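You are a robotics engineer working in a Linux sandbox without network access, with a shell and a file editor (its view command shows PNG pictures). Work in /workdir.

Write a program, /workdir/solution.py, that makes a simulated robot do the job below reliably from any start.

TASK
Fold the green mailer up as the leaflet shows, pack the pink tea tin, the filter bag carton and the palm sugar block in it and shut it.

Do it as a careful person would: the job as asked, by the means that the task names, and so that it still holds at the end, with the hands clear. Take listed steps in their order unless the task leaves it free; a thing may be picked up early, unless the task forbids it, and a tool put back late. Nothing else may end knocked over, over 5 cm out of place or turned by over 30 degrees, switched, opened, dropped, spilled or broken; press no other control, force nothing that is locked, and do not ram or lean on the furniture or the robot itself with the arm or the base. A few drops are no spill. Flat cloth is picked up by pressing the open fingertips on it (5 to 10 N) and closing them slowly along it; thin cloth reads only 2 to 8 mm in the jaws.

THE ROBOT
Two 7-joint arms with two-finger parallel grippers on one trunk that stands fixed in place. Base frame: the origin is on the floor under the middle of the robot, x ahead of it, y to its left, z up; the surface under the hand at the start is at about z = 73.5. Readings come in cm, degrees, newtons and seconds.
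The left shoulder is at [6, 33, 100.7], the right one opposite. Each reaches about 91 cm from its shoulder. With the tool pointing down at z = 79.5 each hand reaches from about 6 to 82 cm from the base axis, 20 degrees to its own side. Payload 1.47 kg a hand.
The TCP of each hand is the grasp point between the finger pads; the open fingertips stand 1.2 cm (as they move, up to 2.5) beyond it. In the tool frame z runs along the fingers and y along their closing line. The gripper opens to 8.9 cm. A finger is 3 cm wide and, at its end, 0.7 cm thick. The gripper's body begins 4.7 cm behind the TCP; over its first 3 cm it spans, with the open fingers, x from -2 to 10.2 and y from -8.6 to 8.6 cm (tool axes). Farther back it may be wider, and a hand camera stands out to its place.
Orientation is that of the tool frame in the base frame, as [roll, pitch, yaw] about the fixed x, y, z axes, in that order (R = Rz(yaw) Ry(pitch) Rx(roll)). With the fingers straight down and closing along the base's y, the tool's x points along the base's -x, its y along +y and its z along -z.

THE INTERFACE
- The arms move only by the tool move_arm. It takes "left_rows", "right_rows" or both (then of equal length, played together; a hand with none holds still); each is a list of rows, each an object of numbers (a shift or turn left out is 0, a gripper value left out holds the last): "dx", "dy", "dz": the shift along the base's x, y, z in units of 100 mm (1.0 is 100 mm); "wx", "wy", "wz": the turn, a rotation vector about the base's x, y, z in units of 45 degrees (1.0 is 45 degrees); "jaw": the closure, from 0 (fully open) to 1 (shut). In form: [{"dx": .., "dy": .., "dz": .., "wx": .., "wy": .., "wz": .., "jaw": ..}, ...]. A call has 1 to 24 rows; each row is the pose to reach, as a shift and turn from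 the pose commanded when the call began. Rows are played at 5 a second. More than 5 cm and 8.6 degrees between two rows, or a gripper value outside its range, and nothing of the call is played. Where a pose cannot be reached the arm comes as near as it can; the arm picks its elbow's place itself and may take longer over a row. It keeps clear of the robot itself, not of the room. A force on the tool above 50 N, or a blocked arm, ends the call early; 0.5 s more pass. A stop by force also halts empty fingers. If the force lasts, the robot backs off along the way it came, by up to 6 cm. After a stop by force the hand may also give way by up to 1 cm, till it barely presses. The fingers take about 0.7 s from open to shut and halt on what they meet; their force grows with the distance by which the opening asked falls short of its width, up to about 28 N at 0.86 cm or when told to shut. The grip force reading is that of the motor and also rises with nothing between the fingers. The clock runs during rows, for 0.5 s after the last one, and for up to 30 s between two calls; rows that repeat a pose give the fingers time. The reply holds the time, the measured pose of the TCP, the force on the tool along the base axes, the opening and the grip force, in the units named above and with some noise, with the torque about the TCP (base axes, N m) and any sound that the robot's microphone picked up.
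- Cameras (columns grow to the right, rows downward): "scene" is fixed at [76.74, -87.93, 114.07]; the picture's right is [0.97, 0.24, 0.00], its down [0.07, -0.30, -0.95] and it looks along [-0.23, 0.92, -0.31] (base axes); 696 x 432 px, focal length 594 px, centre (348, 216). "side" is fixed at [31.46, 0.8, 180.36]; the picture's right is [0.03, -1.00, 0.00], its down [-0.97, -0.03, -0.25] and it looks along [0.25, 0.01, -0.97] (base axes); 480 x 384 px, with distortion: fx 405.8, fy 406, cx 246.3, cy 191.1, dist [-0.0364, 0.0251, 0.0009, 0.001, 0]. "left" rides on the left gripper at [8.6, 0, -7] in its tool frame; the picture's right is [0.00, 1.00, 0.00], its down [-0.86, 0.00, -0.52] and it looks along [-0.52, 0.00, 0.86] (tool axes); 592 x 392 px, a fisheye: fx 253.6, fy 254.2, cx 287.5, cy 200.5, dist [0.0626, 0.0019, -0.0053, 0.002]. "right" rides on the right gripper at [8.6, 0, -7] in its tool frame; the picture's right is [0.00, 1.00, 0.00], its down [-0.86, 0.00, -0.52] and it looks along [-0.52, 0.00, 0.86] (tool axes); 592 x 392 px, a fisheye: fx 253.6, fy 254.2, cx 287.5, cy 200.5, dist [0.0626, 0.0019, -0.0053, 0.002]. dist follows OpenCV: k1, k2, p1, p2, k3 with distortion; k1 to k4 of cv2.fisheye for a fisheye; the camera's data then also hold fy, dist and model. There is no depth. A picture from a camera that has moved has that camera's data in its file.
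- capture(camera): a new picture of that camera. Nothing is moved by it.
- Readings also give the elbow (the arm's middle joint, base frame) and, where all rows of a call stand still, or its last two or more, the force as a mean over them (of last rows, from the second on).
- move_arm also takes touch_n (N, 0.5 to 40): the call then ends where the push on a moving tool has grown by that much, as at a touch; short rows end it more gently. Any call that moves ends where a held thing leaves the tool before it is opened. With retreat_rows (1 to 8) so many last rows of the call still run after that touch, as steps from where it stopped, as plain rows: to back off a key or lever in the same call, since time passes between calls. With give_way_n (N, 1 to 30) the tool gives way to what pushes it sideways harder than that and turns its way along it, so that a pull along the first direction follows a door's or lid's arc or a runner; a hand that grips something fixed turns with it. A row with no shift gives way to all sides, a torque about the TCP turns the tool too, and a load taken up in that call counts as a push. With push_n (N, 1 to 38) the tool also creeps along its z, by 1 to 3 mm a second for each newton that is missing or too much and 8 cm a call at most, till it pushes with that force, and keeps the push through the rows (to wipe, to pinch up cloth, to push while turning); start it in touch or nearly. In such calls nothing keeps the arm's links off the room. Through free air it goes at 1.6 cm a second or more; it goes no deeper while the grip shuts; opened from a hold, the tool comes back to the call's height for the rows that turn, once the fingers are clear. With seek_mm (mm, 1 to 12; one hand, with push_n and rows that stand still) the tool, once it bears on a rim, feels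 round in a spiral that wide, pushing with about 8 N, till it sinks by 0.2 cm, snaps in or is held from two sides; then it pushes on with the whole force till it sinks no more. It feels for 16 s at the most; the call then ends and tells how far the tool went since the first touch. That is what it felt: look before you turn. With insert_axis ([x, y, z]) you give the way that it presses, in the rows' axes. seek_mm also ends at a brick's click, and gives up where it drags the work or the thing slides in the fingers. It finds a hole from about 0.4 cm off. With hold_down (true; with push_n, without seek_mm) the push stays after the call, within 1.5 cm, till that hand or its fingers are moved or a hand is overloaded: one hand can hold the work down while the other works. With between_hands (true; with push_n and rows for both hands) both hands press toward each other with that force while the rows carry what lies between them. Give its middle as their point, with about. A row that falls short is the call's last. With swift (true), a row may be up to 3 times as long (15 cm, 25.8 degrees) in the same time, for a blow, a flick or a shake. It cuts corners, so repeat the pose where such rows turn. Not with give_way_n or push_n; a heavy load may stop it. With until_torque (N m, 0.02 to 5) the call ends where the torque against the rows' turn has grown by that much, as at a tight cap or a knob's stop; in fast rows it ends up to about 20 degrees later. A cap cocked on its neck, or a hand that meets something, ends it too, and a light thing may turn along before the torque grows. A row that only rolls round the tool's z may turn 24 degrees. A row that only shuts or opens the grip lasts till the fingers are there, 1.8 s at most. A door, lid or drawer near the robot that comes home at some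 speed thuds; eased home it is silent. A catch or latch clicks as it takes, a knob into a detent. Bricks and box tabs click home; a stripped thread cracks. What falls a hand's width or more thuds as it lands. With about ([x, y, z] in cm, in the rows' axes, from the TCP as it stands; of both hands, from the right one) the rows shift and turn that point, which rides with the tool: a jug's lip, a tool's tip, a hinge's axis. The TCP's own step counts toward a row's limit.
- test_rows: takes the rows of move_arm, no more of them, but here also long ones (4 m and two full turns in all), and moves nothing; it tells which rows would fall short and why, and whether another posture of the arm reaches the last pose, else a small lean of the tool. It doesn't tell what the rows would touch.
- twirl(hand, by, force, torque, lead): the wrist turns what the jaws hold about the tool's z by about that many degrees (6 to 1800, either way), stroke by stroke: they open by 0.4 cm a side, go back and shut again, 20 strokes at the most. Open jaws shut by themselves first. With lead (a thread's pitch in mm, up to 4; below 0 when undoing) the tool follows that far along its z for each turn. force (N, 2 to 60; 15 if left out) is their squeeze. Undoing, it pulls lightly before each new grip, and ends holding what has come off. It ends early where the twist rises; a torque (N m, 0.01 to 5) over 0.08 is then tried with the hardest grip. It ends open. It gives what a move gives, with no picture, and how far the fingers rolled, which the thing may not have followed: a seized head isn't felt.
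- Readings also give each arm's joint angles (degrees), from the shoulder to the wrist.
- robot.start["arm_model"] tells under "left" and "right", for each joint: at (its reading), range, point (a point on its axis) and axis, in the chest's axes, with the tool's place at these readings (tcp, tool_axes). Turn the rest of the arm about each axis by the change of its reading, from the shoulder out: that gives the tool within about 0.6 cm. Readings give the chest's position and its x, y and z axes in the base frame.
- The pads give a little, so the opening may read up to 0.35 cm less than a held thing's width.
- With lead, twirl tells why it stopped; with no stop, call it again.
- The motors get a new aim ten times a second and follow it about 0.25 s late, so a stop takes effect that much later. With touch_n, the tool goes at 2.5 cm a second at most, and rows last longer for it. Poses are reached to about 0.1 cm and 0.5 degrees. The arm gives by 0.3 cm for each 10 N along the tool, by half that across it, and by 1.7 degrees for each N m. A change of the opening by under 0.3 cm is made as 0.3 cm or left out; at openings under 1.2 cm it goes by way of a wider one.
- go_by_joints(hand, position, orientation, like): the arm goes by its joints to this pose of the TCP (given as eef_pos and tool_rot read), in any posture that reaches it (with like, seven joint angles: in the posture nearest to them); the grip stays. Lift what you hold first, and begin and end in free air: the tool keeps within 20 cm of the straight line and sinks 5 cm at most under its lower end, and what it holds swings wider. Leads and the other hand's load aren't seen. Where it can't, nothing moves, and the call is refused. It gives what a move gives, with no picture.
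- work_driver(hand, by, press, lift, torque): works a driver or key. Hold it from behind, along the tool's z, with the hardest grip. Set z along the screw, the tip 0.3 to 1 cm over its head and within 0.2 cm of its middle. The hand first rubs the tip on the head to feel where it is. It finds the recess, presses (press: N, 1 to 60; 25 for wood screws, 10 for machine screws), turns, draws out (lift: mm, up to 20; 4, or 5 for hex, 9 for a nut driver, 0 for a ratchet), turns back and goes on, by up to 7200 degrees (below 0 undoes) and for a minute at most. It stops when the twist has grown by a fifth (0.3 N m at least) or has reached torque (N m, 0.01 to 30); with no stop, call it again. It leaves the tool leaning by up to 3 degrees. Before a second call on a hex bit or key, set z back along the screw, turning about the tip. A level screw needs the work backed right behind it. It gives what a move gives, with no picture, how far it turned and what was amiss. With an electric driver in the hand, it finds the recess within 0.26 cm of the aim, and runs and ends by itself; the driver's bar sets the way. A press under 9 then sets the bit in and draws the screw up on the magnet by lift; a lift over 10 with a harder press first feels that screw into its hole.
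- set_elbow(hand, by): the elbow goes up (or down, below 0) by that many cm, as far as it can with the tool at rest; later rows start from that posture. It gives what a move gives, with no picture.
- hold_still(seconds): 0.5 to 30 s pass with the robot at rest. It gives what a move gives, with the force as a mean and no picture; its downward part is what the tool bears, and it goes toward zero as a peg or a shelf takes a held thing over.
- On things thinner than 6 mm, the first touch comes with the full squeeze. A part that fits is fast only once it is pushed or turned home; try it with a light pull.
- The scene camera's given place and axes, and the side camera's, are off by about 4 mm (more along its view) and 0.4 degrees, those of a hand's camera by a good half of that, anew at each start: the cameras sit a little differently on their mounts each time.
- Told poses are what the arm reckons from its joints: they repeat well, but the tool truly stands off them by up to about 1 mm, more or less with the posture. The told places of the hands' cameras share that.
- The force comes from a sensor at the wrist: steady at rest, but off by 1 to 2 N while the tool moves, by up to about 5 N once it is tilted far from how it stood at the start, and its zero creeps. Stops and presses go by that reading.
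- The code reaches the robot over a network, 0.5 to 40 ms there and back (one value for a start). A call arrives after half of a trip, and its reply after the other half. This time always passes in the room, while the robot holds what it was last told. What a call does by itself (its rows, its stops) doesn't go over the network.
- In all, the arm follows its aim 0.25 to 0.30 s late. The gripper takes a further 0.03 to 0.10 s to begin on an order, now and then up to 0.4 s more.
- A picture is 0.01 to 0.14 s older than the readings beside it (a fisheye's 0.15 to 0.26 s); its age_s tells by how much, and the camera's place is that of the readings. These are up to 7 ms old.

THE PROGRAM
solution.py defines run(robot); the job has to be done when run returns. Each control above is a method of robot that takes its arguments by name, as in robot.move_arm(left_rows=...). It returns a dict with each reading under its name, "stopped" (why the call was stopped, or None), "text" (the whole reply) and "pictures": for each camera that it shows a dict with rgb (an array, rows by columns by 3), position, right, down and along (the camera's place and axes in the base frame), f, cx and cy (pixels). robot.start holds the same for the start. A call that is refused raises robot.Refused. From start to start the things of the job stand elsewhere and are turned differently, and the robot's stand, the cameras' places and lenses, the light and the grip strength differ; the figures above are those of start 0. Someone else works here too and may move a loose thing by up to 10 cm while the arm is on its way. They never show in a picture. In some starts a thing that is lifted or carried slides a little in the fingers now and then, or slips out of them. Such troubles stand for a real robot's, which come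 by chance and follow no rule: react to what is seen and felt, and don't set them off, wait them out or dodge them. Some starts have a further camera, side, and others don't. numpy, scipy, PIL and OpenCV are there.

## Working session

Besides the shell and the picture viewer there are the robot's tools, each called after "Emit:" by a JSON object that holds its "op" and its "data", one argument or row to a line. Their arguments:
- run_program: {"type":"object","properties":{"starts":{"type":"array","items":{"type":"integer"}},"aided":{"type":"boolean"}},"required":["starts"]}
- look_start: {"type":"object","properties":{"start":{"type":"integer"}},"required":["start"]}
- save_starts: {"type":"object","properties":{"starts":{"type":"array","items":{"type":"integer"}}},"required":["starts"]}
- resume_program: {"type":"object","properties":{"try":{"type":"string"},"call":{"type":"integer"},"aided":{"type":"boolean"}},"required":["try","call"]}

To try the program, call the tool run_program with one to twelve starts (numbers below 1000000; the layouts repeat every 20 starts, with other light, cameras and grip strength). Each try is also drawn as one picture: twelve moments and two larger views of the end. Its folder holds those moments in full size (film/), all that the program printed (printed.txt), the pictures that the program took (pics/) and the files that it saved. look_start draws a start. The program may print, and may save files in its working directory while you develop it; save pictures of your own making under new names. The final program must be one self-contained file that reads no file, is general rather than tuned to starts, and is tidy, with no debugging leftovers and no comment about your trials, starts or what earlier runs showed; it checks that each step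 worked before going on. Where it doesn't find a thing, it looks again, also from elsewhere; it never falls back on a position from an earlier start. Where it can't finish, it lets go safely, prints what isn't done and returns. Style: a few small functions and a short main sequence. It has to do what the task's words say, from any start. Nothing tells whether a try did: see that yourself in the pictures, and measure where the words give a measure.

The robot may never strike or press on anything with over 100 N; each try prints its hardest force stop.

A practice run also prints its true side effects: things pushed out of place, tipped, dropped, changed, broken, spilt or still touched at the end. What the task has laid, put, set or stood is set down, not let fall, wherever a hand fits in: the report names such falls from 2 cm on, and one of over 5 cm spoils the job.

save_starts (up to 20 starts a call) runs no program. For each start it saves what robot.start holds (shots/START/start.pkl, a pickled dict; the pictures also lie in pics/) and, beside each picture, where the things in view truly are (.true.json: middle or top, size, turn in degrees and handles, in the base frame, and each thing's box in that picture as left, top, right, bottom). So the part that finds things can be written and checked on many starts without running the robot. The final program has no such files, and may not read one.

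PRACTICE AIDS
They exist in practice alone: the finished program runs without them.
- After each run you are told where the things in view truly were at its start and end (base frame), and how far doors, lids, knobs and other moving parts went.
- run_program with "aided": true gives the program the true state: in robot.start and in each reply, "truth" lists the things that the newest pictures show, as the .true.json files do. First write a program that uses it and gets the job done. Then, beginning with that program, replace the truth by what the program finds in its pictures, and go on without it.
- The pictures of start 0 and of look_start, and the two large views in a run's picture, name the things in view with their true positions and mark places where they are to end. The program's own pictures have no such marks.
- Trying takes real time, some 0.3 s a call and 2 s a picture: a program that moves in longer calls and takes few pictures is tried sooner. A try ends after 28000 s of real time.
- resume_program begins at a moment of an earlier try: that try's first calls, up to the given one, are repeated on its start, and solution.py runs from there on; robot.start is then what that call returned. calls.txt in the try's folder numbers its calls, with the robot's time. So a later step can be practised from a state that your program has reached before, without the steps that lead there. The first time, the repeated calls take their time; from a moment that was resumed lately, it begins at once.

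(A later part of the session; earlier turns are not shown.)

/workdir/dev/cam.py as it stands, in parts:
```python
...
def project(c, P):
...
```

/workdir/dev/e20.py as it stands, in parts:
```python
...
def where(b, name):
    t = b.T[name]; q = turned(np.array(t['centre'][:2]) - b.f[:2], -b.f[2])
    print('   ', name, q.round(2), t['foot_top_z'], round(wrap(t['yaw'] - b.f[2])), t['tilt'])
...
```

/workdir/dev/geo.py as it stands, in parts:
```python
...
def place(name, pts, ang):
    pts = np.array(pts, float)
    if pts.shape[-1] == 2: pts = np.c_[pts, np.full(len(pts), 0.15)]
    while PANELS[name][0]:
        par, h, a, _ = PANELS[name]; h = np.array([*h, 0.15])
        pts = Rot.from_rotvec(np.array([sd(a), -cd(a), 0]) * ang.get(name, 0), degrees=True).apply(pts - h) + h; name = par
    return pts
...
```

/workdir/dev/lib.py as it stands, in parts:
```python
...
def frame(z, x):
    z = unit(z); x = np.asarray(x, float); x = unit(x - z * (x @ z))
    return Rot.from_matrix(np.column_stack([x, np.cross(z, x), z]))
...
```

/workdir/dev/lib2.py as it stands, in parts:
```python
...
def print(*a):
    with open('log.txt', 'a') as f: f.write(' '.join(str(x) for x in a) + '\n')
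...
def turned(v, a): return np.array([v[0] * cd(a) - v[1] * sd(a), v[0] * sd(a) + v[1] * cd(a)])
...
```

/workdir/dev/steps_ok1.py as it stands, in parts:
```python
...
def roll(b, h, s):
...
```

View /tmp/a.png

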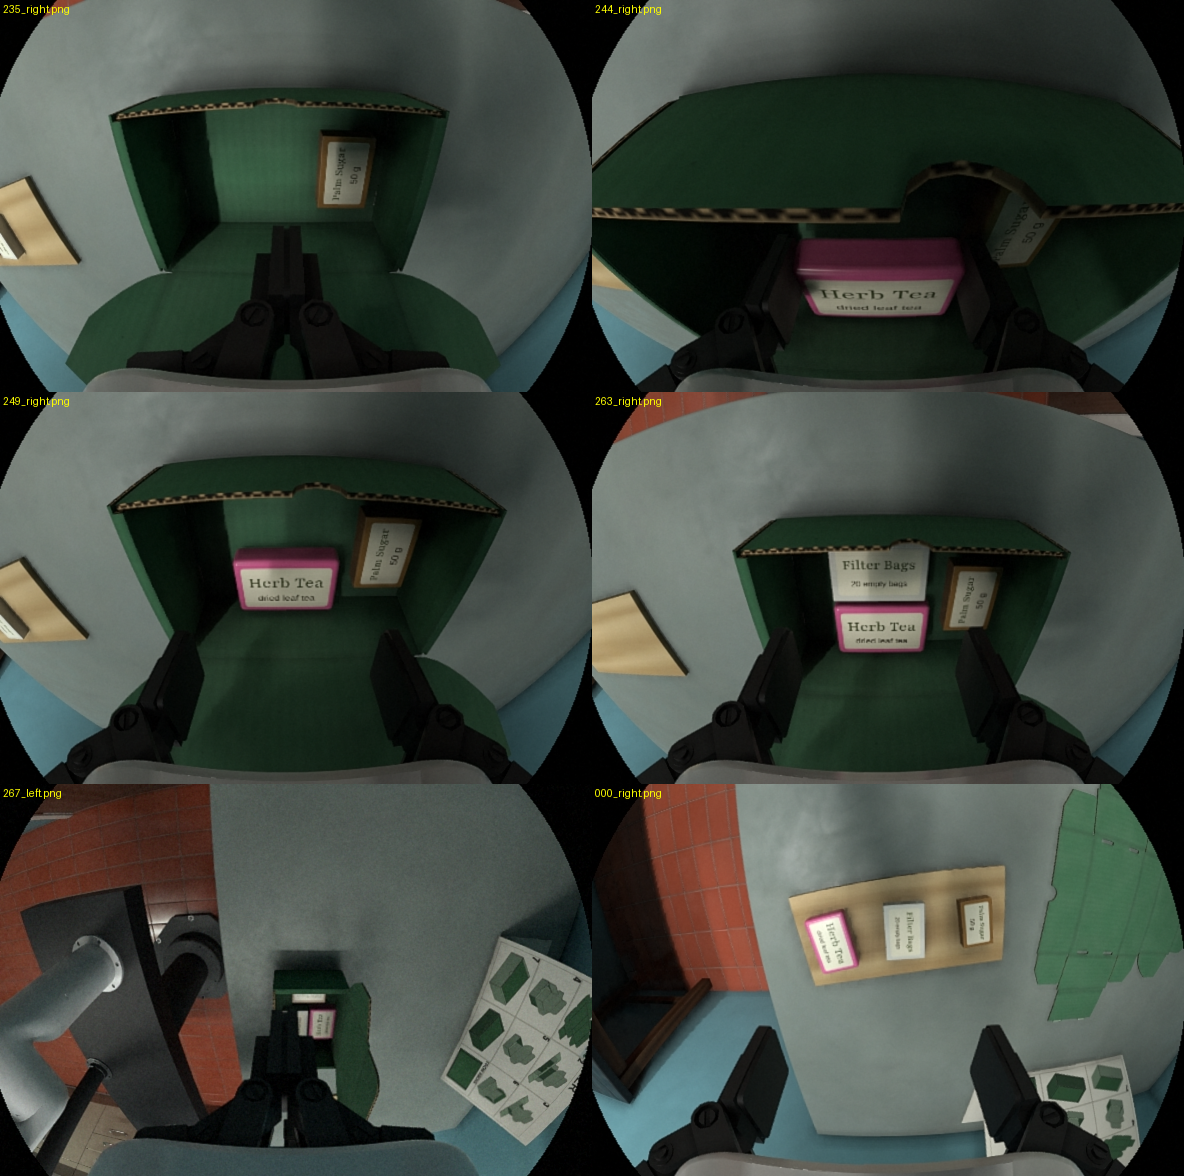

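```bash
cd /workdir
python3 - <<'E'
import sys,json,glob,pickle; sys.path.insert(0,'dev')
import numpy as np
from cam import *
import geo
st=pickle.load(open('shots/3/start.pkl','rb')); print(st.keys()); print({k:(v if k!='rgb' else v.shape) for k,v in st['pictures']['left'].items()})
def truth(s):
    T={}
    for f in glob.glob(f'shots/{s}/pics/*.true.json'):
        for t in json.load(open(f))['things']: T[t['name']]=t
    return T
def pl(t,pts,z): 
    pts=np.array(pts,float); return np.c_[np.array([geo.turned(p,t['yaw']) for p in pts])+t['centre'][:2],np.full(len(pts),z)]
def col(c,P):
    uv=project(c,P).round().astype(int); ok=(uv[:,0]>40)&(uv[:,0]<550)&(uv[:,1]>=0)&(uv[:,1]<235)
    if ok.sum()<3: return None
    im=cv2.blur(c['rgb'],(2,2)); return np.median(im[uv[ok,1],uv[ok,0]],0)
rng=np.random.default_rng(0)
for s in range(20):
    st=pickle.load(open(f'shots/{s}/start.pkl','rb')); T=truth(s); m=T['green mailer']
    for h in ('left','right'):
        c=st['pictures'][h]
        g=col(c,pl(m,rng.uniform([-8,-11],[8,22],(200,2)),73.8)); t=col(c,pl(m,[(x*a,y) for a in(-1,1) for x,y in [(17,9),(18,10),(17,-9),(18,-10),(16,14),(17,18),(12,25),(11,27)]],73.5))
        if t is None: continue
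        o=f'{s:2d} {h[0]} table {t.astype(int)}'
        def rel(n,v):
            if v is None: return ''
            r=np.log(v/t); return f' {n}[{r.mean():.2f} a{r[1]-r[0]:.2f} b{r[1]-r[2]:.2f}]'
        o+=rel('card',g)
        if h=='right':
            k=T['filter bag carton']; o+=rel('wood',col(c,pl(k,[(x,y) for x in(-5.3,5.3) for y in range(-10,10)],74.4)))
            o+=rel('cart',col(c,pl(k,[(x,y) for x in(-3,3) for y in(-1.5,0,1.5)],76.2)))
            k=T['palm sugar block']; o+=rel('sug',col(c,pl(k,[(x,y) for x in(-2.8,2.8) for y in(-1.5,0,1.5)],76.2)))
            k=T['pink tea tin']; o+=rel('tin',col(c,pl(k,[(x,y) for x in(-3.5,3.5) for y in(-1.5,0,1.5)],76.4)))
        print(o)
E
```

```text
dict_keys(['stopped', 'text', 'time', 'left_eef_pos', 'left_tool_rot', 'left_force', 'left_moment', 'left_opening', 'left_grip_force', 'left_joint angles', 'left_elbow', 'right_eef_pos', 'right_tool_rot', 'right_force', 'right_moment', 'right_opening', 'right_grip_force', 'right_joint angles', 'right_elbow', 'chest position', 'chest axes', 'pictures', 'arm_model'])
{'position': array([ 36.32,  11.23, 109.74]), 'right': array([-1.2e-03,  1.0e+00, -4.0e-04]), 'down': array([0.8559, 0.0012, 0.5172]), 'along': array([ 5.172e-01,  3.000e-04, -8.559e-01]), 'f': 253.6, 'cx': 287.5, 'cy': 200.5, 'fy': 254.2, 'dist': array([ 0.0626,  0.0019, -0.0053,  0.002 ]), 'model': 'fisheye', 'age_s': 0.196, 'rgb': (392, 592, 3)}
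 0 l table [82 90 82] card[-0.16 a0.36 b0.24]
 0 r table [91 92 83] card[-0.18 a0.41 b0.26] wood[0.33 a-0.21 b0.31] cart[0.79 a-0.04 b0.03] sug[0.01 a-0.32 b0.42]
 1 l table [125 139 121] card[-0.35 a0.36 b0.21]
 1 r table [125 139 124] card[-0.28 a0.35 b0.21] wood[0.08 a-0.25 b0.23] cart[0.49 a-0.09 b-0.01] sug[-0.20 a-0.35 b0.34] tin[0.20 a-0.72 b-0.39]
 2 l table [91 99 92] card[-0.20 a0.35 b0.25]
 2 r table [126 133 125] card[-0.38 a0.35 b0.24] wood[0.00 a-0.24 b0.26] cart[0.37 a-0.07 b0.03] sug[-0.35 a-0.36 b0.39] tin[0.09 a-0.65 b-0.31]
 3 l table [ 94 102  95] card[-0.25 a0.36 b0.26]
 3 r table [102 108 101] card[-0.28 a0.37 b0.26] wood[0.27 a-0.23 b0.23] cart[0.61 a-0.10 b0.03] tin[0.20 a-0.40 b-0.02]
 4 l table [118 130 129] card[-0.33 a0.36 b0.24]
 4 r table [117 128 128] card[-0.30 a0.36 b0.25] wood[0.09 a-0.24 b0.27] cart[0.49 a-0.09 b0.03] sug[-0.33 a-0.33 b0.40]
 5 l table [114 106  98] card[-0.34 a0.49 b0.24]
 5 r table [ 97 106 100] card[-0.29 a0.38 b0.25] wood[0.28 a-0.23 b0.31]
 6 l table [117 128 127] card[-0.39 a0.38 b0.25]
 6 r table [108 125 125] card[-0.32 a0.36 b0.23] wood[0.17 a-0.25 b0.31] sug[-0.07 a-0.35 b0.37]
 7 l table [92 96 90] card[-0.24 a0.37 b0.24]
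 7 r table [79 74 66] card[-0.26 a0.36 b0.24] wood[0.30 a-0.23 b0.28] cart[0.67 a-0.06 b0.02] sug[0.15 a-0.29 b0.34] tin[0.20 a-0.56 b-0.19]
 8 l table [114 119 109] card[-0.26 a0.38 b0.25]
 8 r table [ 98 107 100] card[-0.35 a0.38 b0.25] wood[0.21 a-0.25 b0.29] cart[0.70 a-0.10 b0.03] sug[0.08 a-0.28 b0.32]
 9 l table [116 123 115] card[-0.24 a0.35 b0.25]
 9 r table [ 97 108 100] card[-0.21 a0.35 b0.24] wood[0.39 a-0.25 b0.26] cart[0.79 a-0.11 b-0.01] sug[0.05 a-0.29 b0.29] tin[0.47 a-0.63 b-0.29]
10 l table [113 123 119] card[-0.25 a0.35 b0.23]
10 r table [103 111 108] card[-0.23 a0.37 b0.24] wood[0.29 a-0.23 b0.25] cart[0.72 a-0.07 b0.00] sug[0.27 a-0.25 b0.22] tin[0.06 a-0.69 b-0.29]
11 l table [154 163 149] card[-0.37 a0.37 b0.25]
11 r table [153 163 148] card[-0.34 a0.37 b0.25] wood[0.31 a-0.17 b0.20] cart[0.49 a-0.06 b-0.09] sug[-0.14 a-0.30 b0.39] tin[0.36 a-0.24 b-0.12]
12 l table [80 93 93] card[-0.27 a0.36 b0.25]
12 r table [84 91 86] card[-0.24 a0.35 b0.24] wood[0.33 a-0.25 b0.27] cart[0.76 a-0.11 b0.03] sug[0.18 a-0.29 b0.26] tin[0.40 a-0.59 b-0.25]
13 l table [91 95 87] card[-0.25 a0.37 b0.25]
13 r table [ 94 102  93] card[-0.22 a0.36 b0.24] wood[0.38 a-0.24 b0.26] cart[0.80 a-0.09 b0.01] sug[0.34 a-0.25 b0.20]
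14 l table [85 95 94] card[-0.25 a0.38 b0.24]
14 r table [79 90 89] card[-0.24 a0.39 b0.24] wood[0.42 a-0.21 b0.23] tin[0.38 a-0.55 b-0.13]
15 l table [119 127 123] card[-0.41 a0.37 b0.24]
15 r table [106 113 111] card[-0.32 a0.36 b0.25] wood[-0.09 a-0.21 b0.31] cart[0.13 a-0.02 b0.02] sug[-0.23 a-0.31 b0.37] tin[0.31 a-0.38 b-0.07]
16 l table [82 88 82] card[-0.19 a0.42 b0.25]
16 r table [108 118 110] card[-0.29 a0.38 b0.24] wood[0.04 a-0.24 b0.28] cart[0.48 a-0.07 b0.03] sug[-0.23 a-0.29 b0.37] tin[0.38 a-0.44 b-0.15]
17 l table [133 145 145] card[-0.45 a0.40 b0.25]
17 r table [132 146 144] card[-0.32 a0.38 b0.25] wood[0.30 a-0.22 b0.22] cart[0.59 a-0.10 b-0.02] tin[0.26 a-0.56 b-0.23]
18 l table [103 107  98] card[-0.24 a0.37 b0.25]
18 r table [ 97 101  92] card[-0.21 a0.37 b0.25] wood[0.42 a-0.23 b0.25] cart[0.82 a-0.08 b0.04] sug[0.38 a-0.26 b0.23] tin[0.46 a-0.46 b-0.10]
19 l table [87 87 74] card[-0.24 a0.39 b0.23]
19 r table [ 98 104  97] card[-0.31 a0.37 b0.25] wood[0.30 a-0.21 b0.26] cart[0.67 a-0.08 b0.02] tin[0.52 a-0.46 b-0.18]
```

```bash
mkdir -p /workdir/src && cd /workdir && cat > src/a_geom.py <<'E'
"""Folds a die-cut mailer, packs three goods in it and shuts it, with two arms and their hand cameras.

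Lengths are in cm and angles in degrees. A frame is [x, y, yaw, z]. The mailer's frame lies under the middle of its
base, with u along the front wall and v toward the lid. A hand's pose is [u, v, z, heading, lean_u, lean_v, gap]:
the point between the fingertips, the side its camera is on, where the wrist leans to, and the opening of the jaws.
"""
import cv2
import numpy as np
from scipy.optimize import least_squares
from scipy.spatial.transform import Rotation

HANDS = ('left', 'right')
OPEN = 8.9
CARD = 0.3


# ---------------------------------------------------------------- geometry

def sin(angle):
    return np.sin(np.radians(angle))


def cos(angle):
    return np.cos(np.radians(angle))


def wrap(angle):
    return (angle + 180) % 360 - 180


def bearing(vector):
    return np.degrees(np.arctan2(vector[1], vector[0]))


def turned(points, angle):
    return np.asarray(points, float)[..., :2] @ [[cos(angle), sin(angle)], [-sin(angle), cos(angle)]]


def placed(points, frame):
    """Points of a frame, in the robot's base frame."""
    return np.c_[turned(points, frame[2]) + frame[:2], points[:, 2] + frame[3]]


def dense(corners, spacing=0.8):
    """Evenly spread points along a closed outline."""
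    corners = np.array(corners, float)
    return np.vstack([np.linspace(a, b, int(np.linalg.norm(b - a) / spacing) + 1, endpoint=False)
                      for a, b in zip(corners, np.roll(corners, -1, 0))])


def die_cut():
    """The panels of the flat mailer, parents first: name -> (parent, point on its crease, way out, outline)."""
    def both(half):
        return half + [(-u, v) for u, v in half[::-1]]
    panels = {
        'base': (None, (0, 0), 0, both([(9.3, -5.9), (9.3, 5.9)])),
        'front': ('base', (0, -5.9), -90, both([(0.6, -11.3), (1.3, -12.2), (9, -12.2), (9, -5.9)])),
        'back': ('base', (0, 5.9), 90, both([(9, 5.9), (9, 12.2)])),
        'lid': ('back', (0, 12.2), 90, both([(8.2, 12.2), (8.2, 23.67)])),
        'tuck': ('lid', (0, 23.67), 90, both([(7.7, 23.67), (7.7, 27.5), (7.1, 28.7), (6, 29.3)]))}
    ear = [(9, 6.1), (13.9, 6.1), (14.3, 6.6), (14.3, 10.4), (12, 11.75), (9, 12)]
    wing = [(8.2, 12.4), (9.5, 12.7), (11, 13.7), (12.5, 15.4), (13.6, 17.3), (13.6, 21), (8.2, 22.85)]
    for side, hand in zip((-1, 1), HANDS):
        for name, parent, outline in (
                ('front ear', 'front', [(u, -v) for u, v in ear]), ('back ear', 'back', ear), ('wing', 'lid', wing),
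                ('outer', 'base', [(9.3, -5.9), (15.63, -5.9), (15.63, 5.9), (9.3, 5.9)]),
                ('top', f'{hand} outer', [(15.63, -5.5), (16.3, -5.5), (16.3, 5.5), (15.63, 5.5)]),
                ('inner', f'{hand} top', [(16.3, -5.5), (22.4, -5.2), (22.4, 5.2), (16.3, 5.5)])):
            panels[f'{hand} {name}'] = (parent, (side * outline[0][0], 0), 90 - 90 * side, np.array(outline) * [side, 1])
    return {name: (*panel[:3], dense(panel[3])) for name, panel in panels.items()}


PANELS = die_cut()


def mailer_faces(frame, folds, eye):
    """The outline of each panel's face that is turned to the eye, with the creases folded by these angles."""
    faces, poses = [], {None: (Rotation.from_euler('z', frame[2], degrees=True).as_matrix(), np.r_[frame[:2], frame[3] + CARD / 2])}
    for name, (parent, crease, out, outline) in PANELS.items():
        axes, origin = poses[parent]
        fold = cv2.Rodrigues(np.array([sin(out), -cos(out), 0]) * np.radians(folds.get(name, 0)))[0]
        axes, origin = poses[name] = axes @ fold, origin + axes @ (np.eye(3) - fold)[:, :2] @ crease
        faces.append(origin + outline @ axes[:, :2].T + axes[:, 2] * np.tanh((eye - origin) @ axes[:, 2]) * CARD / 2)
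    return faces


E
cat > src/b_see.py <<'E'
# ---------------------------------------------------------------- seeing

class View:
    """A hand camera's picture, with its colours taken relative to the grey of the table."""

    def __init__(self, hand, picture):
        self.hand = hand
        self.eye = np.array(picture['position'], float)
        self.axes = np.array([picture['right'], picture['down'], picture['along']], float)
        self.focal, self.centre = np.array([picture['f'], picture['fy']]), np.array([picture['cx'], picture['cy']])
        self.lens = np.r_[picture['dist'][::-1], 1]
        rgb = cv2.GaussianBlur(picture['rgb'].astype(np.float32), (0, 0), 0.8) + 4
        tint = np.log(rgb[..., 1:2] / rgb[..., ::2])
        dull = (np.abs(tint - 0.05).max(-1) < 0.2) & (rgb[..., 1] > 50)
        grey = np.median(tint[dull], 0)
        dull &= np.abs(tint - grey).max(-1) < 0.06
        red, green, blue = np.moveaxis(rgb / np.median(rgb[dull], 0), -1, 0)
        self.light, self.over_red, self.over_blue = green, np.log(green / red), np.log(green / blue)

    def colour(self, name):
        """From 0 to 1, how much each pixel is of that colour."""
        light, a, b = self.light, self.over_red, self.over_blue
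        return np.clip({'green': np.minimum(a / 0.37, b / 0.24),
                        'pink': np.minimum(-a / 0.6, -b / 0.25),
                        'brown': np.minimum(-a / 0.3, (b - a - 0.5) / 0.4),
                        'wood': np.minimum(-a / 0.2, (b + 0.3 * a) / 0.15),
                        'white': np.minimum((light - 1.05) / 0.4, (0.3 - np.hypot(a + 0.06, b)) / 0.2),
                        'grey': np.minimum((light - 0.2) / 0.3, (0.25 - np.hypot(a, b)) / 0.2)}[name], 0, 1)

    def pixels(self, points, mount):
        """Where points appear; mount is the shift and turn by which the camera sits off its told place."""
        ray = (points - self.eye) @ self.axes.T - mount[:3]
        ray = ray + np.cross(np.radians(mount[3:]), ray)
        aside = np.hypot(ray[..., 0], ray[..., 1]) + 1e-9
        angle = np.minimum(np.arctan2(aside, ray[..., 2]), 1.5)
        return self.centre + self.focal * ray[..., :2] * (angle * np.polyval(self.lens, angle ** 2) / aside)[..., None]


def sample(image, pixels, outside=0.0):
    return cv2.remap(image, pixels.astype(np.float32), None, cv2.INTER_LINEAR, borderValue=outside)


def filled(outlines, shape):
    mask = np.zeros(shape, np.uint8)
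    for outline in outlines:
        cv2.fillPoly(mask, [np.round(outline * 16).astype(np.int32)], 1, shift=4)
    return mask.astype(np.float32)


def plan_grid(centre, reach, cell, z):
    steps = np.arange(-reach, reach + cell / 2, cell)
    return np.dstack([*np.meshgrid(centre[0] + steps, centre[1] + steps), np.full((len(steps),) * 2, z)])


def rough_frame(views, mounts, frame, folds, reach, yaws):
    """The frame within reach of the given one in which the mailer covers the most green."""
    cell, half, found = 0.5, 50, []
    plans = [sample(view.colour('green') - 0.45, view.pixels(plan_grid(frame, half + reach, cell, frame[3]), mounts[view.hand]))
             for view in views]
    for yaw in frame[2] + np.array(yaws):
        score = 0
        for view, plan in zip(views, plans):
            shadows = [view.eye[:2] + (face - view.eye)[:, :2] * (view.eye[2] - frame[3]) / np.maximum(view.eye[2] - face[:, 2:], 1)
                       for face in mailer_faces([*frame[:2], yaw, frame[3]], folds, view.eye)]
            score = score + cv2.matchTemplate(plan, filled([(s - frame[:2] + half) / cell for s in shadows], (201, 201)), cv2.TM_CCORR)
        _, best, _, at = cv2.minMaxLoc(score)
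        found.append((best, *(frame[:2] + np.array(at) * cell - reach), yaw, frame[3]))
    return np.array(max(found)[1:])


def outline_edges(green, outlines, reach):
    """For the points on the silhouette: their index, outward normal, and how far along it the green ends (nan if unseen)."""
    pixels = np.vstack(outlines)
    along = np.vstack([np.roll(o, -1, 0) - np.roll(o, 1, 0) for o in outlines])
    normal = turned(along / (np.linalg.norm(along, axis=1, keepdims=True) + 1e-9), 90)
    across = sample(filled(outlines, green.shape), pixels[:, None] + normal[:, None] * [[-2.5], [2.5]], np.nan)
    index = np.flatnonzero(np.abs(across[:, 0] - across[:, 1]) > 0.9)
    if not len(index):
        return index, normal[index], np.zeros(0)
    normal = normal[index] * np.sign(across[index, :1] - across[index, 1:])
    steps = np.arange(-reach - 2, reach + 2.1, 0.25)
    profile = sample(green, pixels[index, None] + normal[:, None] * steps[:, None], np.nan)
    drop = np.nan_to_num(np.minimum(profile[:, :-16], profile[:, 4:-12]) - np.maximum(profile[:, 12:-4], profile[:, 16:]))
    slope = np.nan_to_num(profile[:, 5:-11] - profile[:, 11:-5]) * (drop > 0.25) * (1 - 0.3 * np.abs(steps[8:-8]) / reach)
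    return index, normal, np.where(slope.max(1) > 0.15, steps[8:-8][slope.argmax(1)], np.nan)


def fit_mailer(views, state, spread):
    """Refines those entries of the state (frame, folds, camera mounts) whose spread is given, on the edges of the green.

    Returns the new state and the share of the silhouette at which an edge is seen.
    """
    cuts = np.cumsum([np.size(s) for s in spread.values()])[:-1]

    def changed(x):
        return {**state, **{key: state.get(key, 0) + (part * s).reshape(np.shape(s))
                            for (key, s), part in zip(spread.items(), np.split(x, cuts))}}

    def outlines(view, now):
        faces = mailer_faces(now['frame'], now, view.eye)
        return np.split(view.pixels(np.vstack(faces), now[view.hand]), np.cumsum([len(f) for f in faces])[:-1])

    def misses(x, targets):
        now = changed(x)
        return np.concatenate([x * 0.7] + [((np.vstack(outlines(view, now))[index] - edge) * normal).sum(1) for view, index, normal, edge in targets])

    x, greens = np.zeros(sum(np.size(s) for s in spread.values())), [view.colour('green') for view in views]
    for reach in (14, 8, 4, 2.5, 2.5):
        targets, offsets = [], []
        for view, green in zip(views, greens):
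            drawn = outlines(view, changed(x))
            index, normal, offset = outline_edges(green, drawn, reach)
            seen = ~np.isnan(offset)
            targets.append((view, index[seen], normal[seen], (np.vstack(drawn)[index] + normal * offset[:, None])[seen]))
            offsets.append(offset)
        x = least_squares(misses, x, args=(targets,), loss='cauchy', f_scale=reach / 3, max_nfev=4).x
    return changed(x), np.mean(np.r_[np.abs(np.concatenate(offsets)) < 2, 0])


E
cat > dev/v1.py <<'E'
import sys,json,glob,pickle,time
exec(open('/workdir/src/a_geom.py').read()+open('/workdir/src/b_see.py').read())
def truth(pat):
    T={}
    for f in glob.glob(pat):
        for t in json.load(open(f))['things']: T[t['name']]=t
    return T
def overlay(view,st,k=1):
    im=np.dstack([view.light*110,view.light*110+view.colour('green')*60,view.light*110]).clip(0,255).astype(np.uint8)
    im=cv2.resize(im,None,fx=k,fy=k,interpolation=cv2.INTER_CUBIC)
    for f in mailer_faces(st['frame'],st,view.eye): cv2.polylines(im,[(((view.pixels(f,st[view.hand])+.5)*k-.5)*16).astype(np.int32)],True,(0,0,255),1,cv2.LINE_AA,4)
    return im
if __name__=='__main__':
  tiles=[]
  for s in range(20):
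    S=pickle.load(open(f'shots/{s}/start.pkl','rb')); m=truth(f'shots/{s}/pics/*.true.json')['green mailer']
    V=[View(h,S['pictures'][h]) for h in HANDS]; st={'left':np.zeros(6),'right':np.zeros(6)}; t=time.time()
    st['frame']=rough_frame(V,st,np.array([50,15,0,73.5]),{},35,range(0,360,8)); t1=time.time()
    tr=np.r_[m['centre'][:2],m['yaw'],73.5]; e=lambda f:np.r_[f[:2]-tr[:2],wrap(f[2]-tr[2]),f[3]-73.5].round(2)
    a,q=fit_mailer(V[:1],st,{'frame':np.array([3,3,10,.01])}); t2=time.time()
    b,q2=fit_mailer(V,st,{'frame':np.array([3,3,10,1])})
    print(s,e(st['frame']),e(a['frame']),round(q,2),e(b['frame']),round(q2,2),round(t1-t,1),round(t2-t1,1))
    if s in(3,11): tiles.append(overlay(V[0],a,2))
  cv2.imwrite('/tmp/a.png',np.vstack(tiles))
E
python3 dev/v1.py
```

```text
0 [0.4 0.2 1.  0. ] [-0.19  0.2  -0.3  -0.25] 0.98 [-0.08  0.25 -0.19 -0.13] 0.97 0.4 0.1
1 [ 0.1  0.3 -2.   0. ] [-0.25 -0.25 -0.3  -0.  ] 1.0 [-0.24 -0.17 -0.21  0.16] 0.91 0.3 0.1
2 [-0.2 -0.5  3.   0. ] [-0.41  0.1   0.07 -0.52] 1.0 [-0.34  0.15  0.25 -0.3 ] 0.88 0.4 0.1
3 [-0.2 -0.4 -1.   0. ] [-0.04 -0.01  0.44 -0.26] 0.99 [ 0.32 -0.26  0.27 -0.83] 0.78 0.4 0.1
4 [ 0.  -0.2  1.   0. ] [ 0.1   0.13 -0.02 -0.23] 0.99 [ 0.09  0.07 -0.02 -0.38] 0.95 0.4 0.1
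5 [ 0.2  0.2 -1.   0. ] [0.02 0.02 0.32 0.07] 1.0 [ 0.03 -0.01  0.18  0.01] 0.95 0.3 0.1
6 [-0.3 -0.1 -2.   0. ] [-0.07 -0.3   0.07 -0.44] 0.91 [-0.06 -0.15  0.12 -0.12] 0.79 0.3 0.1
7 [-0.1 -0.1 -1.   0. ] [ 0.   -0.11 -0.35 -0.24] 0.98 [ 0.01 -0.04 -0.29 -0.21] 0.92 0.3 0.1
8 [ 0.2 -0.3  1.   0. ] [ 0.05  0.09 -0.53 -0.32] 1.0 [ 0.04  0.07 -0.55 -0.44] 0.93 0.4 0.1
9 [-0.4  0.2 -2.   0. ] [-0.3   0.16  0.47 -0.23] 1.0 [ 0.11  0.01  0.42 -0.67] 0.93 0.4 0.1
10 [ 0.1 -0.2 -3.   0. ] [-0.06 -0.24  0.21  0.21] 1.0 [-0.04 -0.36  0.23 -0.16] 0.92 0.3 0.1
11 [ 0.  -0.4  3.   0. ] [ 0.06  0.05 -0.25 -0.46] 0.97 [ 0.15  0.05 -0.32 -0.42] 0.92 0.4 0.1
12 [-0.6 -0.7 -3.   0. ] [-0.21  0.08 -0.28  0.  ] 0.99 [-0.22 -0.01 -0.24 -0.18] 0.99 0.4 0.1
13 [ 0.2  0.5 -1.   0. ] [ 0.02 -0.06 -0.64 -0.15] 1.0 [ 0.02  0.09 -0.75  0.28] 0.99 0.4 0.1
14 [-1.2 -0.2 -4.   0. ] [ 0.02 -0.2  -0.33 -0.24] 0.99 [-0.05 -0.16 -0.37 -0.21] 0.89 0.4 0.1
15 [-0.8 -0.4  3.   0. ] [ 0.13 -0.21 -0.25 -0.06] 0.99 [-0.02 -0.1  -0.48  0.12] 0.95 0.4 0.1
16 [-0.2 -0.3 -1.   0. ] [ 0.14 -0.33  0.24 -0.37] 0.99 [-0.22 -0.21  0.39  0.11] 0.83 0.4 0.1
17 [ 0.3  0.4 -4.   0. ] [-0.09 -0.04 -0.1  -0.59] 0.93 [-0.02  0.01 -0.14 -0.44] 0.89 0.4 0.1
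18 [0.  0.1 2.  0. ] [ 0.04 -0.07 -0.55  0.04] 0.93 [-0.04 -0.04 -0.52  0.06] 0.93 0.3 0.1
19 [ 0.1 -0.1  0.   0. ] [-0.04 -0.16 -0.15 -0.2 ] 0.99 [ 0.01 -0.12 -0.19 -0.14] 0.94 0.4 0.1
```

View /tmp/a.png

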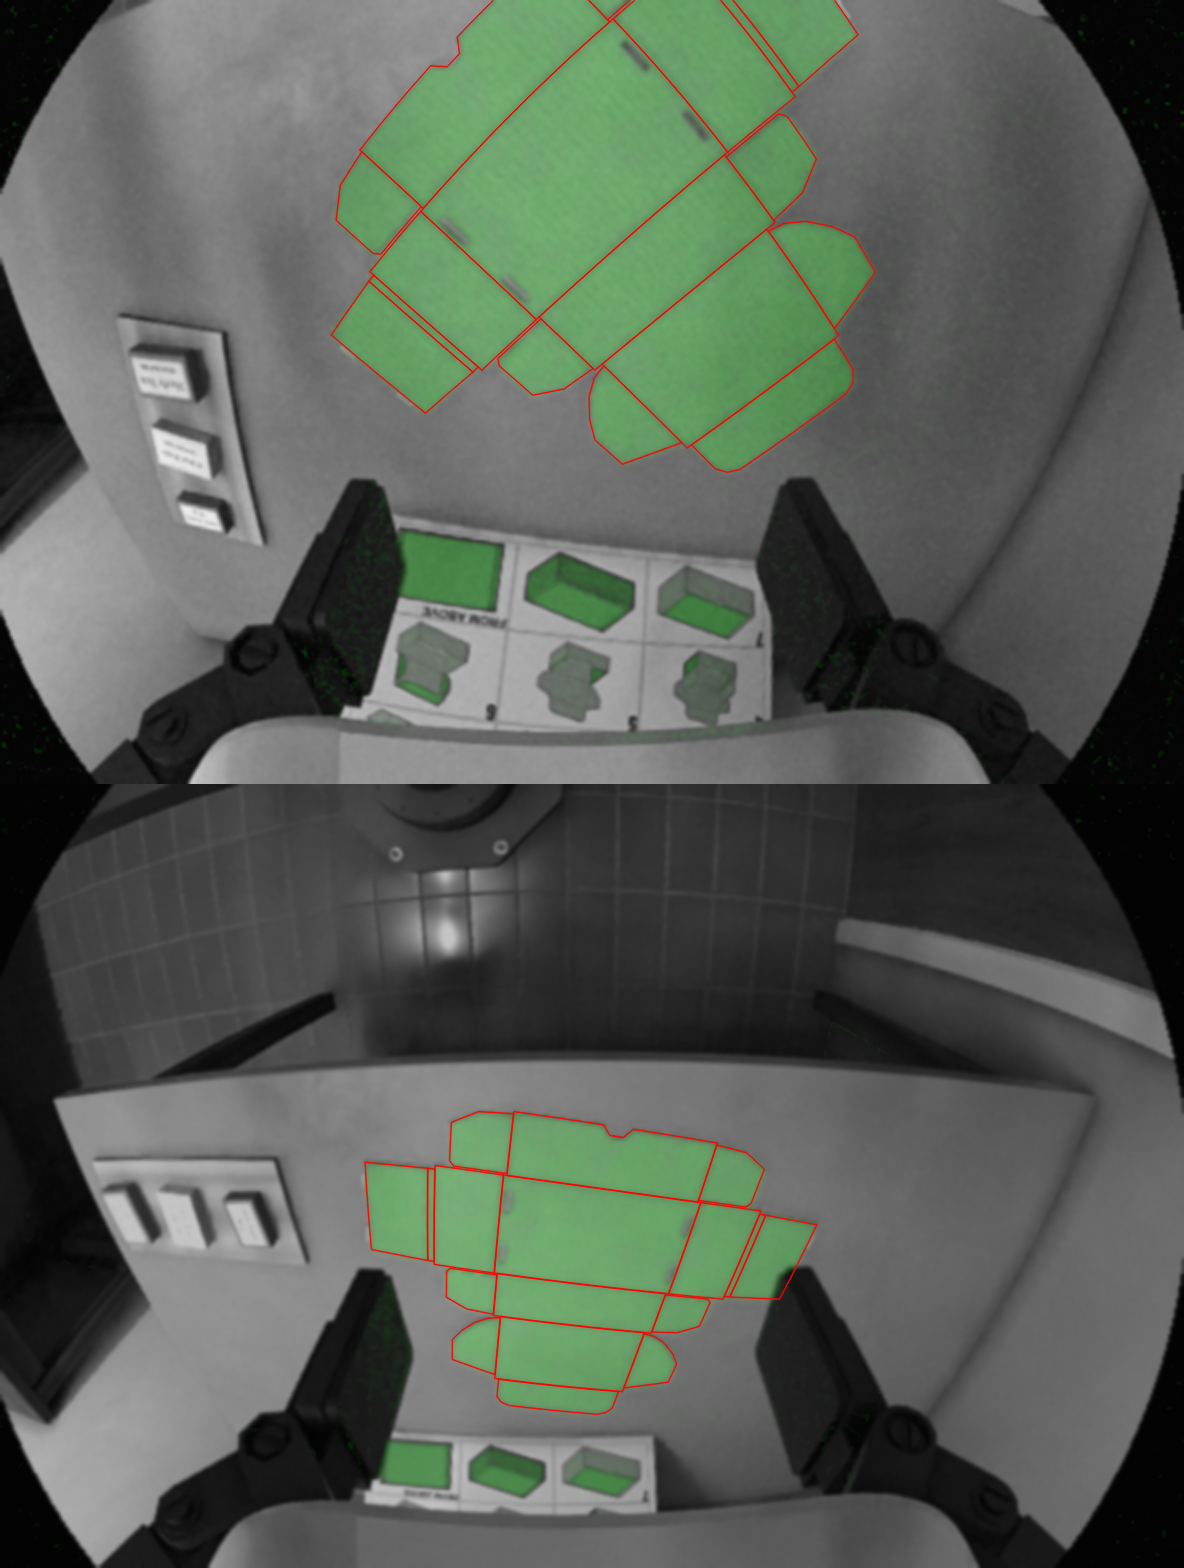

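```bash
cd /workdir
python3 - <<'E'
import re
p='/workdir/src/b_see.py'; s=open(p).read()
i=s.index('def fit_mailer')
s=s[:i]+'''def fit_mailer(views, state, spread):
    """Refines those entries of the state (frame, folds, camera mounts) whose spread is given, on the edges of the green.

    Returns the new state and the share of the silhouette at which an edge is seen.
    """
    cuts = np.cumsum([np.size(s) for s in spread.values()])

    def changed(x):
        return {**state, **{key: state.get(key, 0) + (part * s).reshape(np.shape(s))
                            for (key, s), part in zip(spread.items(), np.split(x, cuts))}}

    def outlines(view, now):
        faces = mailer_faces(now['frame'], now, view.eye)
        return np.split(view.pixels(np.vstack(faces), now[view.hand]), np.cumsum([len(f) for f in faces])[:-1])

    x, unit, greens = np.zeros(cuts[-1]), np.eye(cuts[-1]), [view.colour('green') for view in views]
    for reach in (14, 10, 7, 5, 3, 3, 3):
        matrix, pull, hits = unit.copy(), -x, [False]
        for view, green in zip(views, greens):
            drawn = outlines(view, changed(x))
            index, normal, offset = outline_edges(green, drawn, reach)
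            slopes = np.array([((np.vstack(outlines(view, changed(x + 0.01 * e))) - np.vstack(drawn))[index] * normal).sum(1) / 0.01 for e in unit])
            weighted = slopes * np.nan_to_num(0.3 / (1 + (3 * offset / reach) ** 2))
            matrix, pull = matrix + weighted @ slopes.T, pull + weighted @ np.nan_to_num(offset)
            hits.extend(np.abs(offset) < 2)
        x = x + np.linalg.solve(matrix, pull)
    return changed(x), np.mean(hits)


def blobs(mask, grid, least):
    """The patches of at least that area in a plan, as (area, corners of the convex hull), largest first."""
    contours, _ = cv2.findContours(mask.astype(np.uint8), cv2.RETR_EXTERNAL, cv2.CHAIN_APPROX_SIMPLE)
    hulls = [grid[hull[:, 0, 1], hull[:, 0, 0], :2].astype(np.float32) for hull in map(cv2.convexHull, contours)]
    return sorted([(cv2.contourArea(hull), hull) for hull in hulls if cv2.contourArea(hull) >= least], key=lambda blob: -blob[0])


def map_table(views, state):
    """The x of the table's near edge, the x at which the leaflet begins, and the y at which the board ends."""
    frame = state['frame']
    grid = plan_grid((60, 5), 55, 0.5, frame[3])
    x, y = grid[..., 0], grid[..., 1]
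    plans = {name: np.max([cv2.blur(sample(view.colour(name), view.pixels(grid, state[view.hand])), (3, 3)) for view in views], 0) > 0.6
             for name in ('grey', 'green', 'wood')}
    bare = ((plans['grey'] | plans['green'] | plans['wood'])[np.abs(y[:, 0] - 10) < 35].mean(0) < 0.6) & (x[0] < frame[0])
    near = x[0, bare].max(initial=15)
    blank = filled([(face[:, :2] - grid[0, 0, :2]) / 0.5 for face in mailer_faces(frame, state, views[0].eye)], x.shape)
    pictures = blobs(plans['green'] & (cv2.dilate(blank, np.ones((9, 9))) == 0) & (x > frame[0]) & (y > -15), grid, 8)
    boards = blobs(plans['wood'] & (x > near) & (np.abs(y) < 45), grid, 80)
    return near, min([hull[:, 0].min() - 3 for _, hull in pictures], default=110), boards[0][1][:, 1].max() if boards else None


'''
open(p,'w').write(s)
p='/workdir/src/a_geom.py'; s=open(p).read(); open(p,'w').write(s.replace('from scipy.optimize import least_squares\n',''))
E
cat > dev/v2.py <<'E'
from v1 import *
tiles=[]; L={}
for s in range(20):
    S=pickle.load(open(f'shots/{s}/start.pkl','rb')); T=truth(f'shots/{s}/pics/*.true.json'); m=T['green mailer']
    V=[View(h,S['pictures'][h]) for h in HANDS]; st={'left':np.zeros(6),'right':np.zeros(6)}; t=time.time()
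    st['frame']=rough_frame(V,st,np.array([50,15,0,73.5]),{},35,range(0,360,8))
    tr=np.r_[m['centre'][:2],m['yaw'],73.5]; e=lambda f:np.r_[f[:2]-tr[:2],wrap(f[2]-tr[2]),f[3]-73.5].round(2)
    st,q=fit_mailer(V,st,{'frame':np.array([3,3,10,0])})
    k=T['filter bag carton']; bd=placed(np.array([(a*6.5,b*13.5,0) for a in(-1,1) for b in(-1,1)]),[*k['centre'][:2],k['yaw']+5,0])
    near,far,board=map_table(V,st); L[s]=dict(near=float(near),far=float(far),board=float(bd[:,1].max()),frame=tr.tolist(),bd=bd[:,:2].tolist())
    print(s,e(st['frame']),round(q,2),near,far,board,round(bd[:,1].max(),1),tr[:3])
    g=plan_grid((60,5),55,0.45,73.5); ims=[sample(S['pictures'][v.hand]['rgb'].astype(np.float32),v.pixels(g,np.zeros(6))) for v in V]
    im=np.maximum(*ims)[...,::-1].astype(np.uint8).copy(); px=lambda x:int((x-5)/.45)
    for x in(near,far): cv2.line(im,(px(x),0),(px(x),300),(0,255,255),1)
    if board is not None: cv2.line(im,(0,int((board+50)/.45)),(300,int((board+50)/.45)),(255,0,255),1)
    tiles.append(im[::-1])
json.dump(L,open('dev/layouts.json','w'))
cv2.imwrite('/tmp/a.png',np.vstack([np.hstack(tiles[i:i+5]) for i in range(0,20,5)]))
E
python3 dev/v2.py
```

```text
0 [-0.09  0.22 -0.2   0.  ] 0.97 32.0 79.5 -17.5 -17.3 [50.1  0.3 23. ]
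1 [-0.2  -0.14 -0.24  0.  ] 0.9 27.5 74.5 -9.5 -9.6 [  43.9   12.2 -126. ]
2 [-0.34  0.03  0.37  0.  ] 0.85 32.0 83.0 -9.0 -9.1 [ 48.7  16.5 -83. ]
3 [-0.14 -0.15  0.24  0.  ] 0.57 26.5 71.5 -20.5 -19.4 [ 40.2  10.9 -47. ]
4 [ 0.01  0.03 -0.03  0.  ] 0.91 28.0 76.5 -5.0 -4.5 [  42.5   24.2 -121. ]
5 [ 0.03 -0.01  0.19  0.  ] 0.96 32.0 87.5 -12.0 -11.7 [  47.3    8.8 -111. ]
6 [-0.08 -0.17  0.07  0.  ] 0.75 42.0 97.5 0.0 0.4 [64.3 13.6 10. ]
7 [-0.04 -0.09 -0.28  0.  ] 0.92 27.5 82.5 -9.5 -9.5 [  44.1   19.6 -127. ]
8 [-0.1  -0.05 -0.48  0.  ] 0.89 32.0 83.5 -18.0 -17.7 [57.3  7.3  7. ]
9 [-0.34 -0.07  0.42  0.  ] 0.8 42.0 94.0 -7.0 -6.5 [ 58.9  20.8 -62. ]
10 [-0.05 -0.36  0.14  0.  ] 0.91 24.5 74.0 2.0 2.9 [  44.9   34.2 -133. ]
11 [-0.1  -0.08 -0.3   0.  ] 0.91 42.0 97.5 -4.5 -4.3 [ 60.5  26.4 -99. ]
12 [-0.26 -0.04 -0.21  0.  ] 0.99 22.5 80.0 -8.5 -8.0 [49.6 13.2 67. ]
13 [ 0.08  0.11 -0.7   0.  ] 0.95 27.5 82.0 -14.0 -13.5 [ 46.3  15.  -79. ]
14 [-0.16 -0.19 -0.39  0.  ] 0.88 37.0 92.5 -20.0 -19.7 [56.7  8.7 -4. ]
15 [ 0.03 -0.12 -0.41  0.  ] 0.95 30.5 79.0 -3.0 -2.8 [  40.8   27.4 -155. ]
16 [-0.13 -0.22  0.42  0.  ] 0.82 32.5 87.5 -5.5 -5.7 [50.2 12.3  1. ]
17 [-0.08 -0.01 -0.18  0.  ] 0.79 32.5 83.5 -17.0 -16.3 [  57.2    8.1 -132. ]
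18 [-0.03 -0.03 -0.53  0.  ] 0.93 32.0 87.0 -5.0 -4.9 [ 56.   22.9 -58. ]
19 [-0.02 -0.13 -0.21  0.  ] 0.94 27.5 84.5 3.5 3.9 [ 41.4  22.1 -40. ]
```

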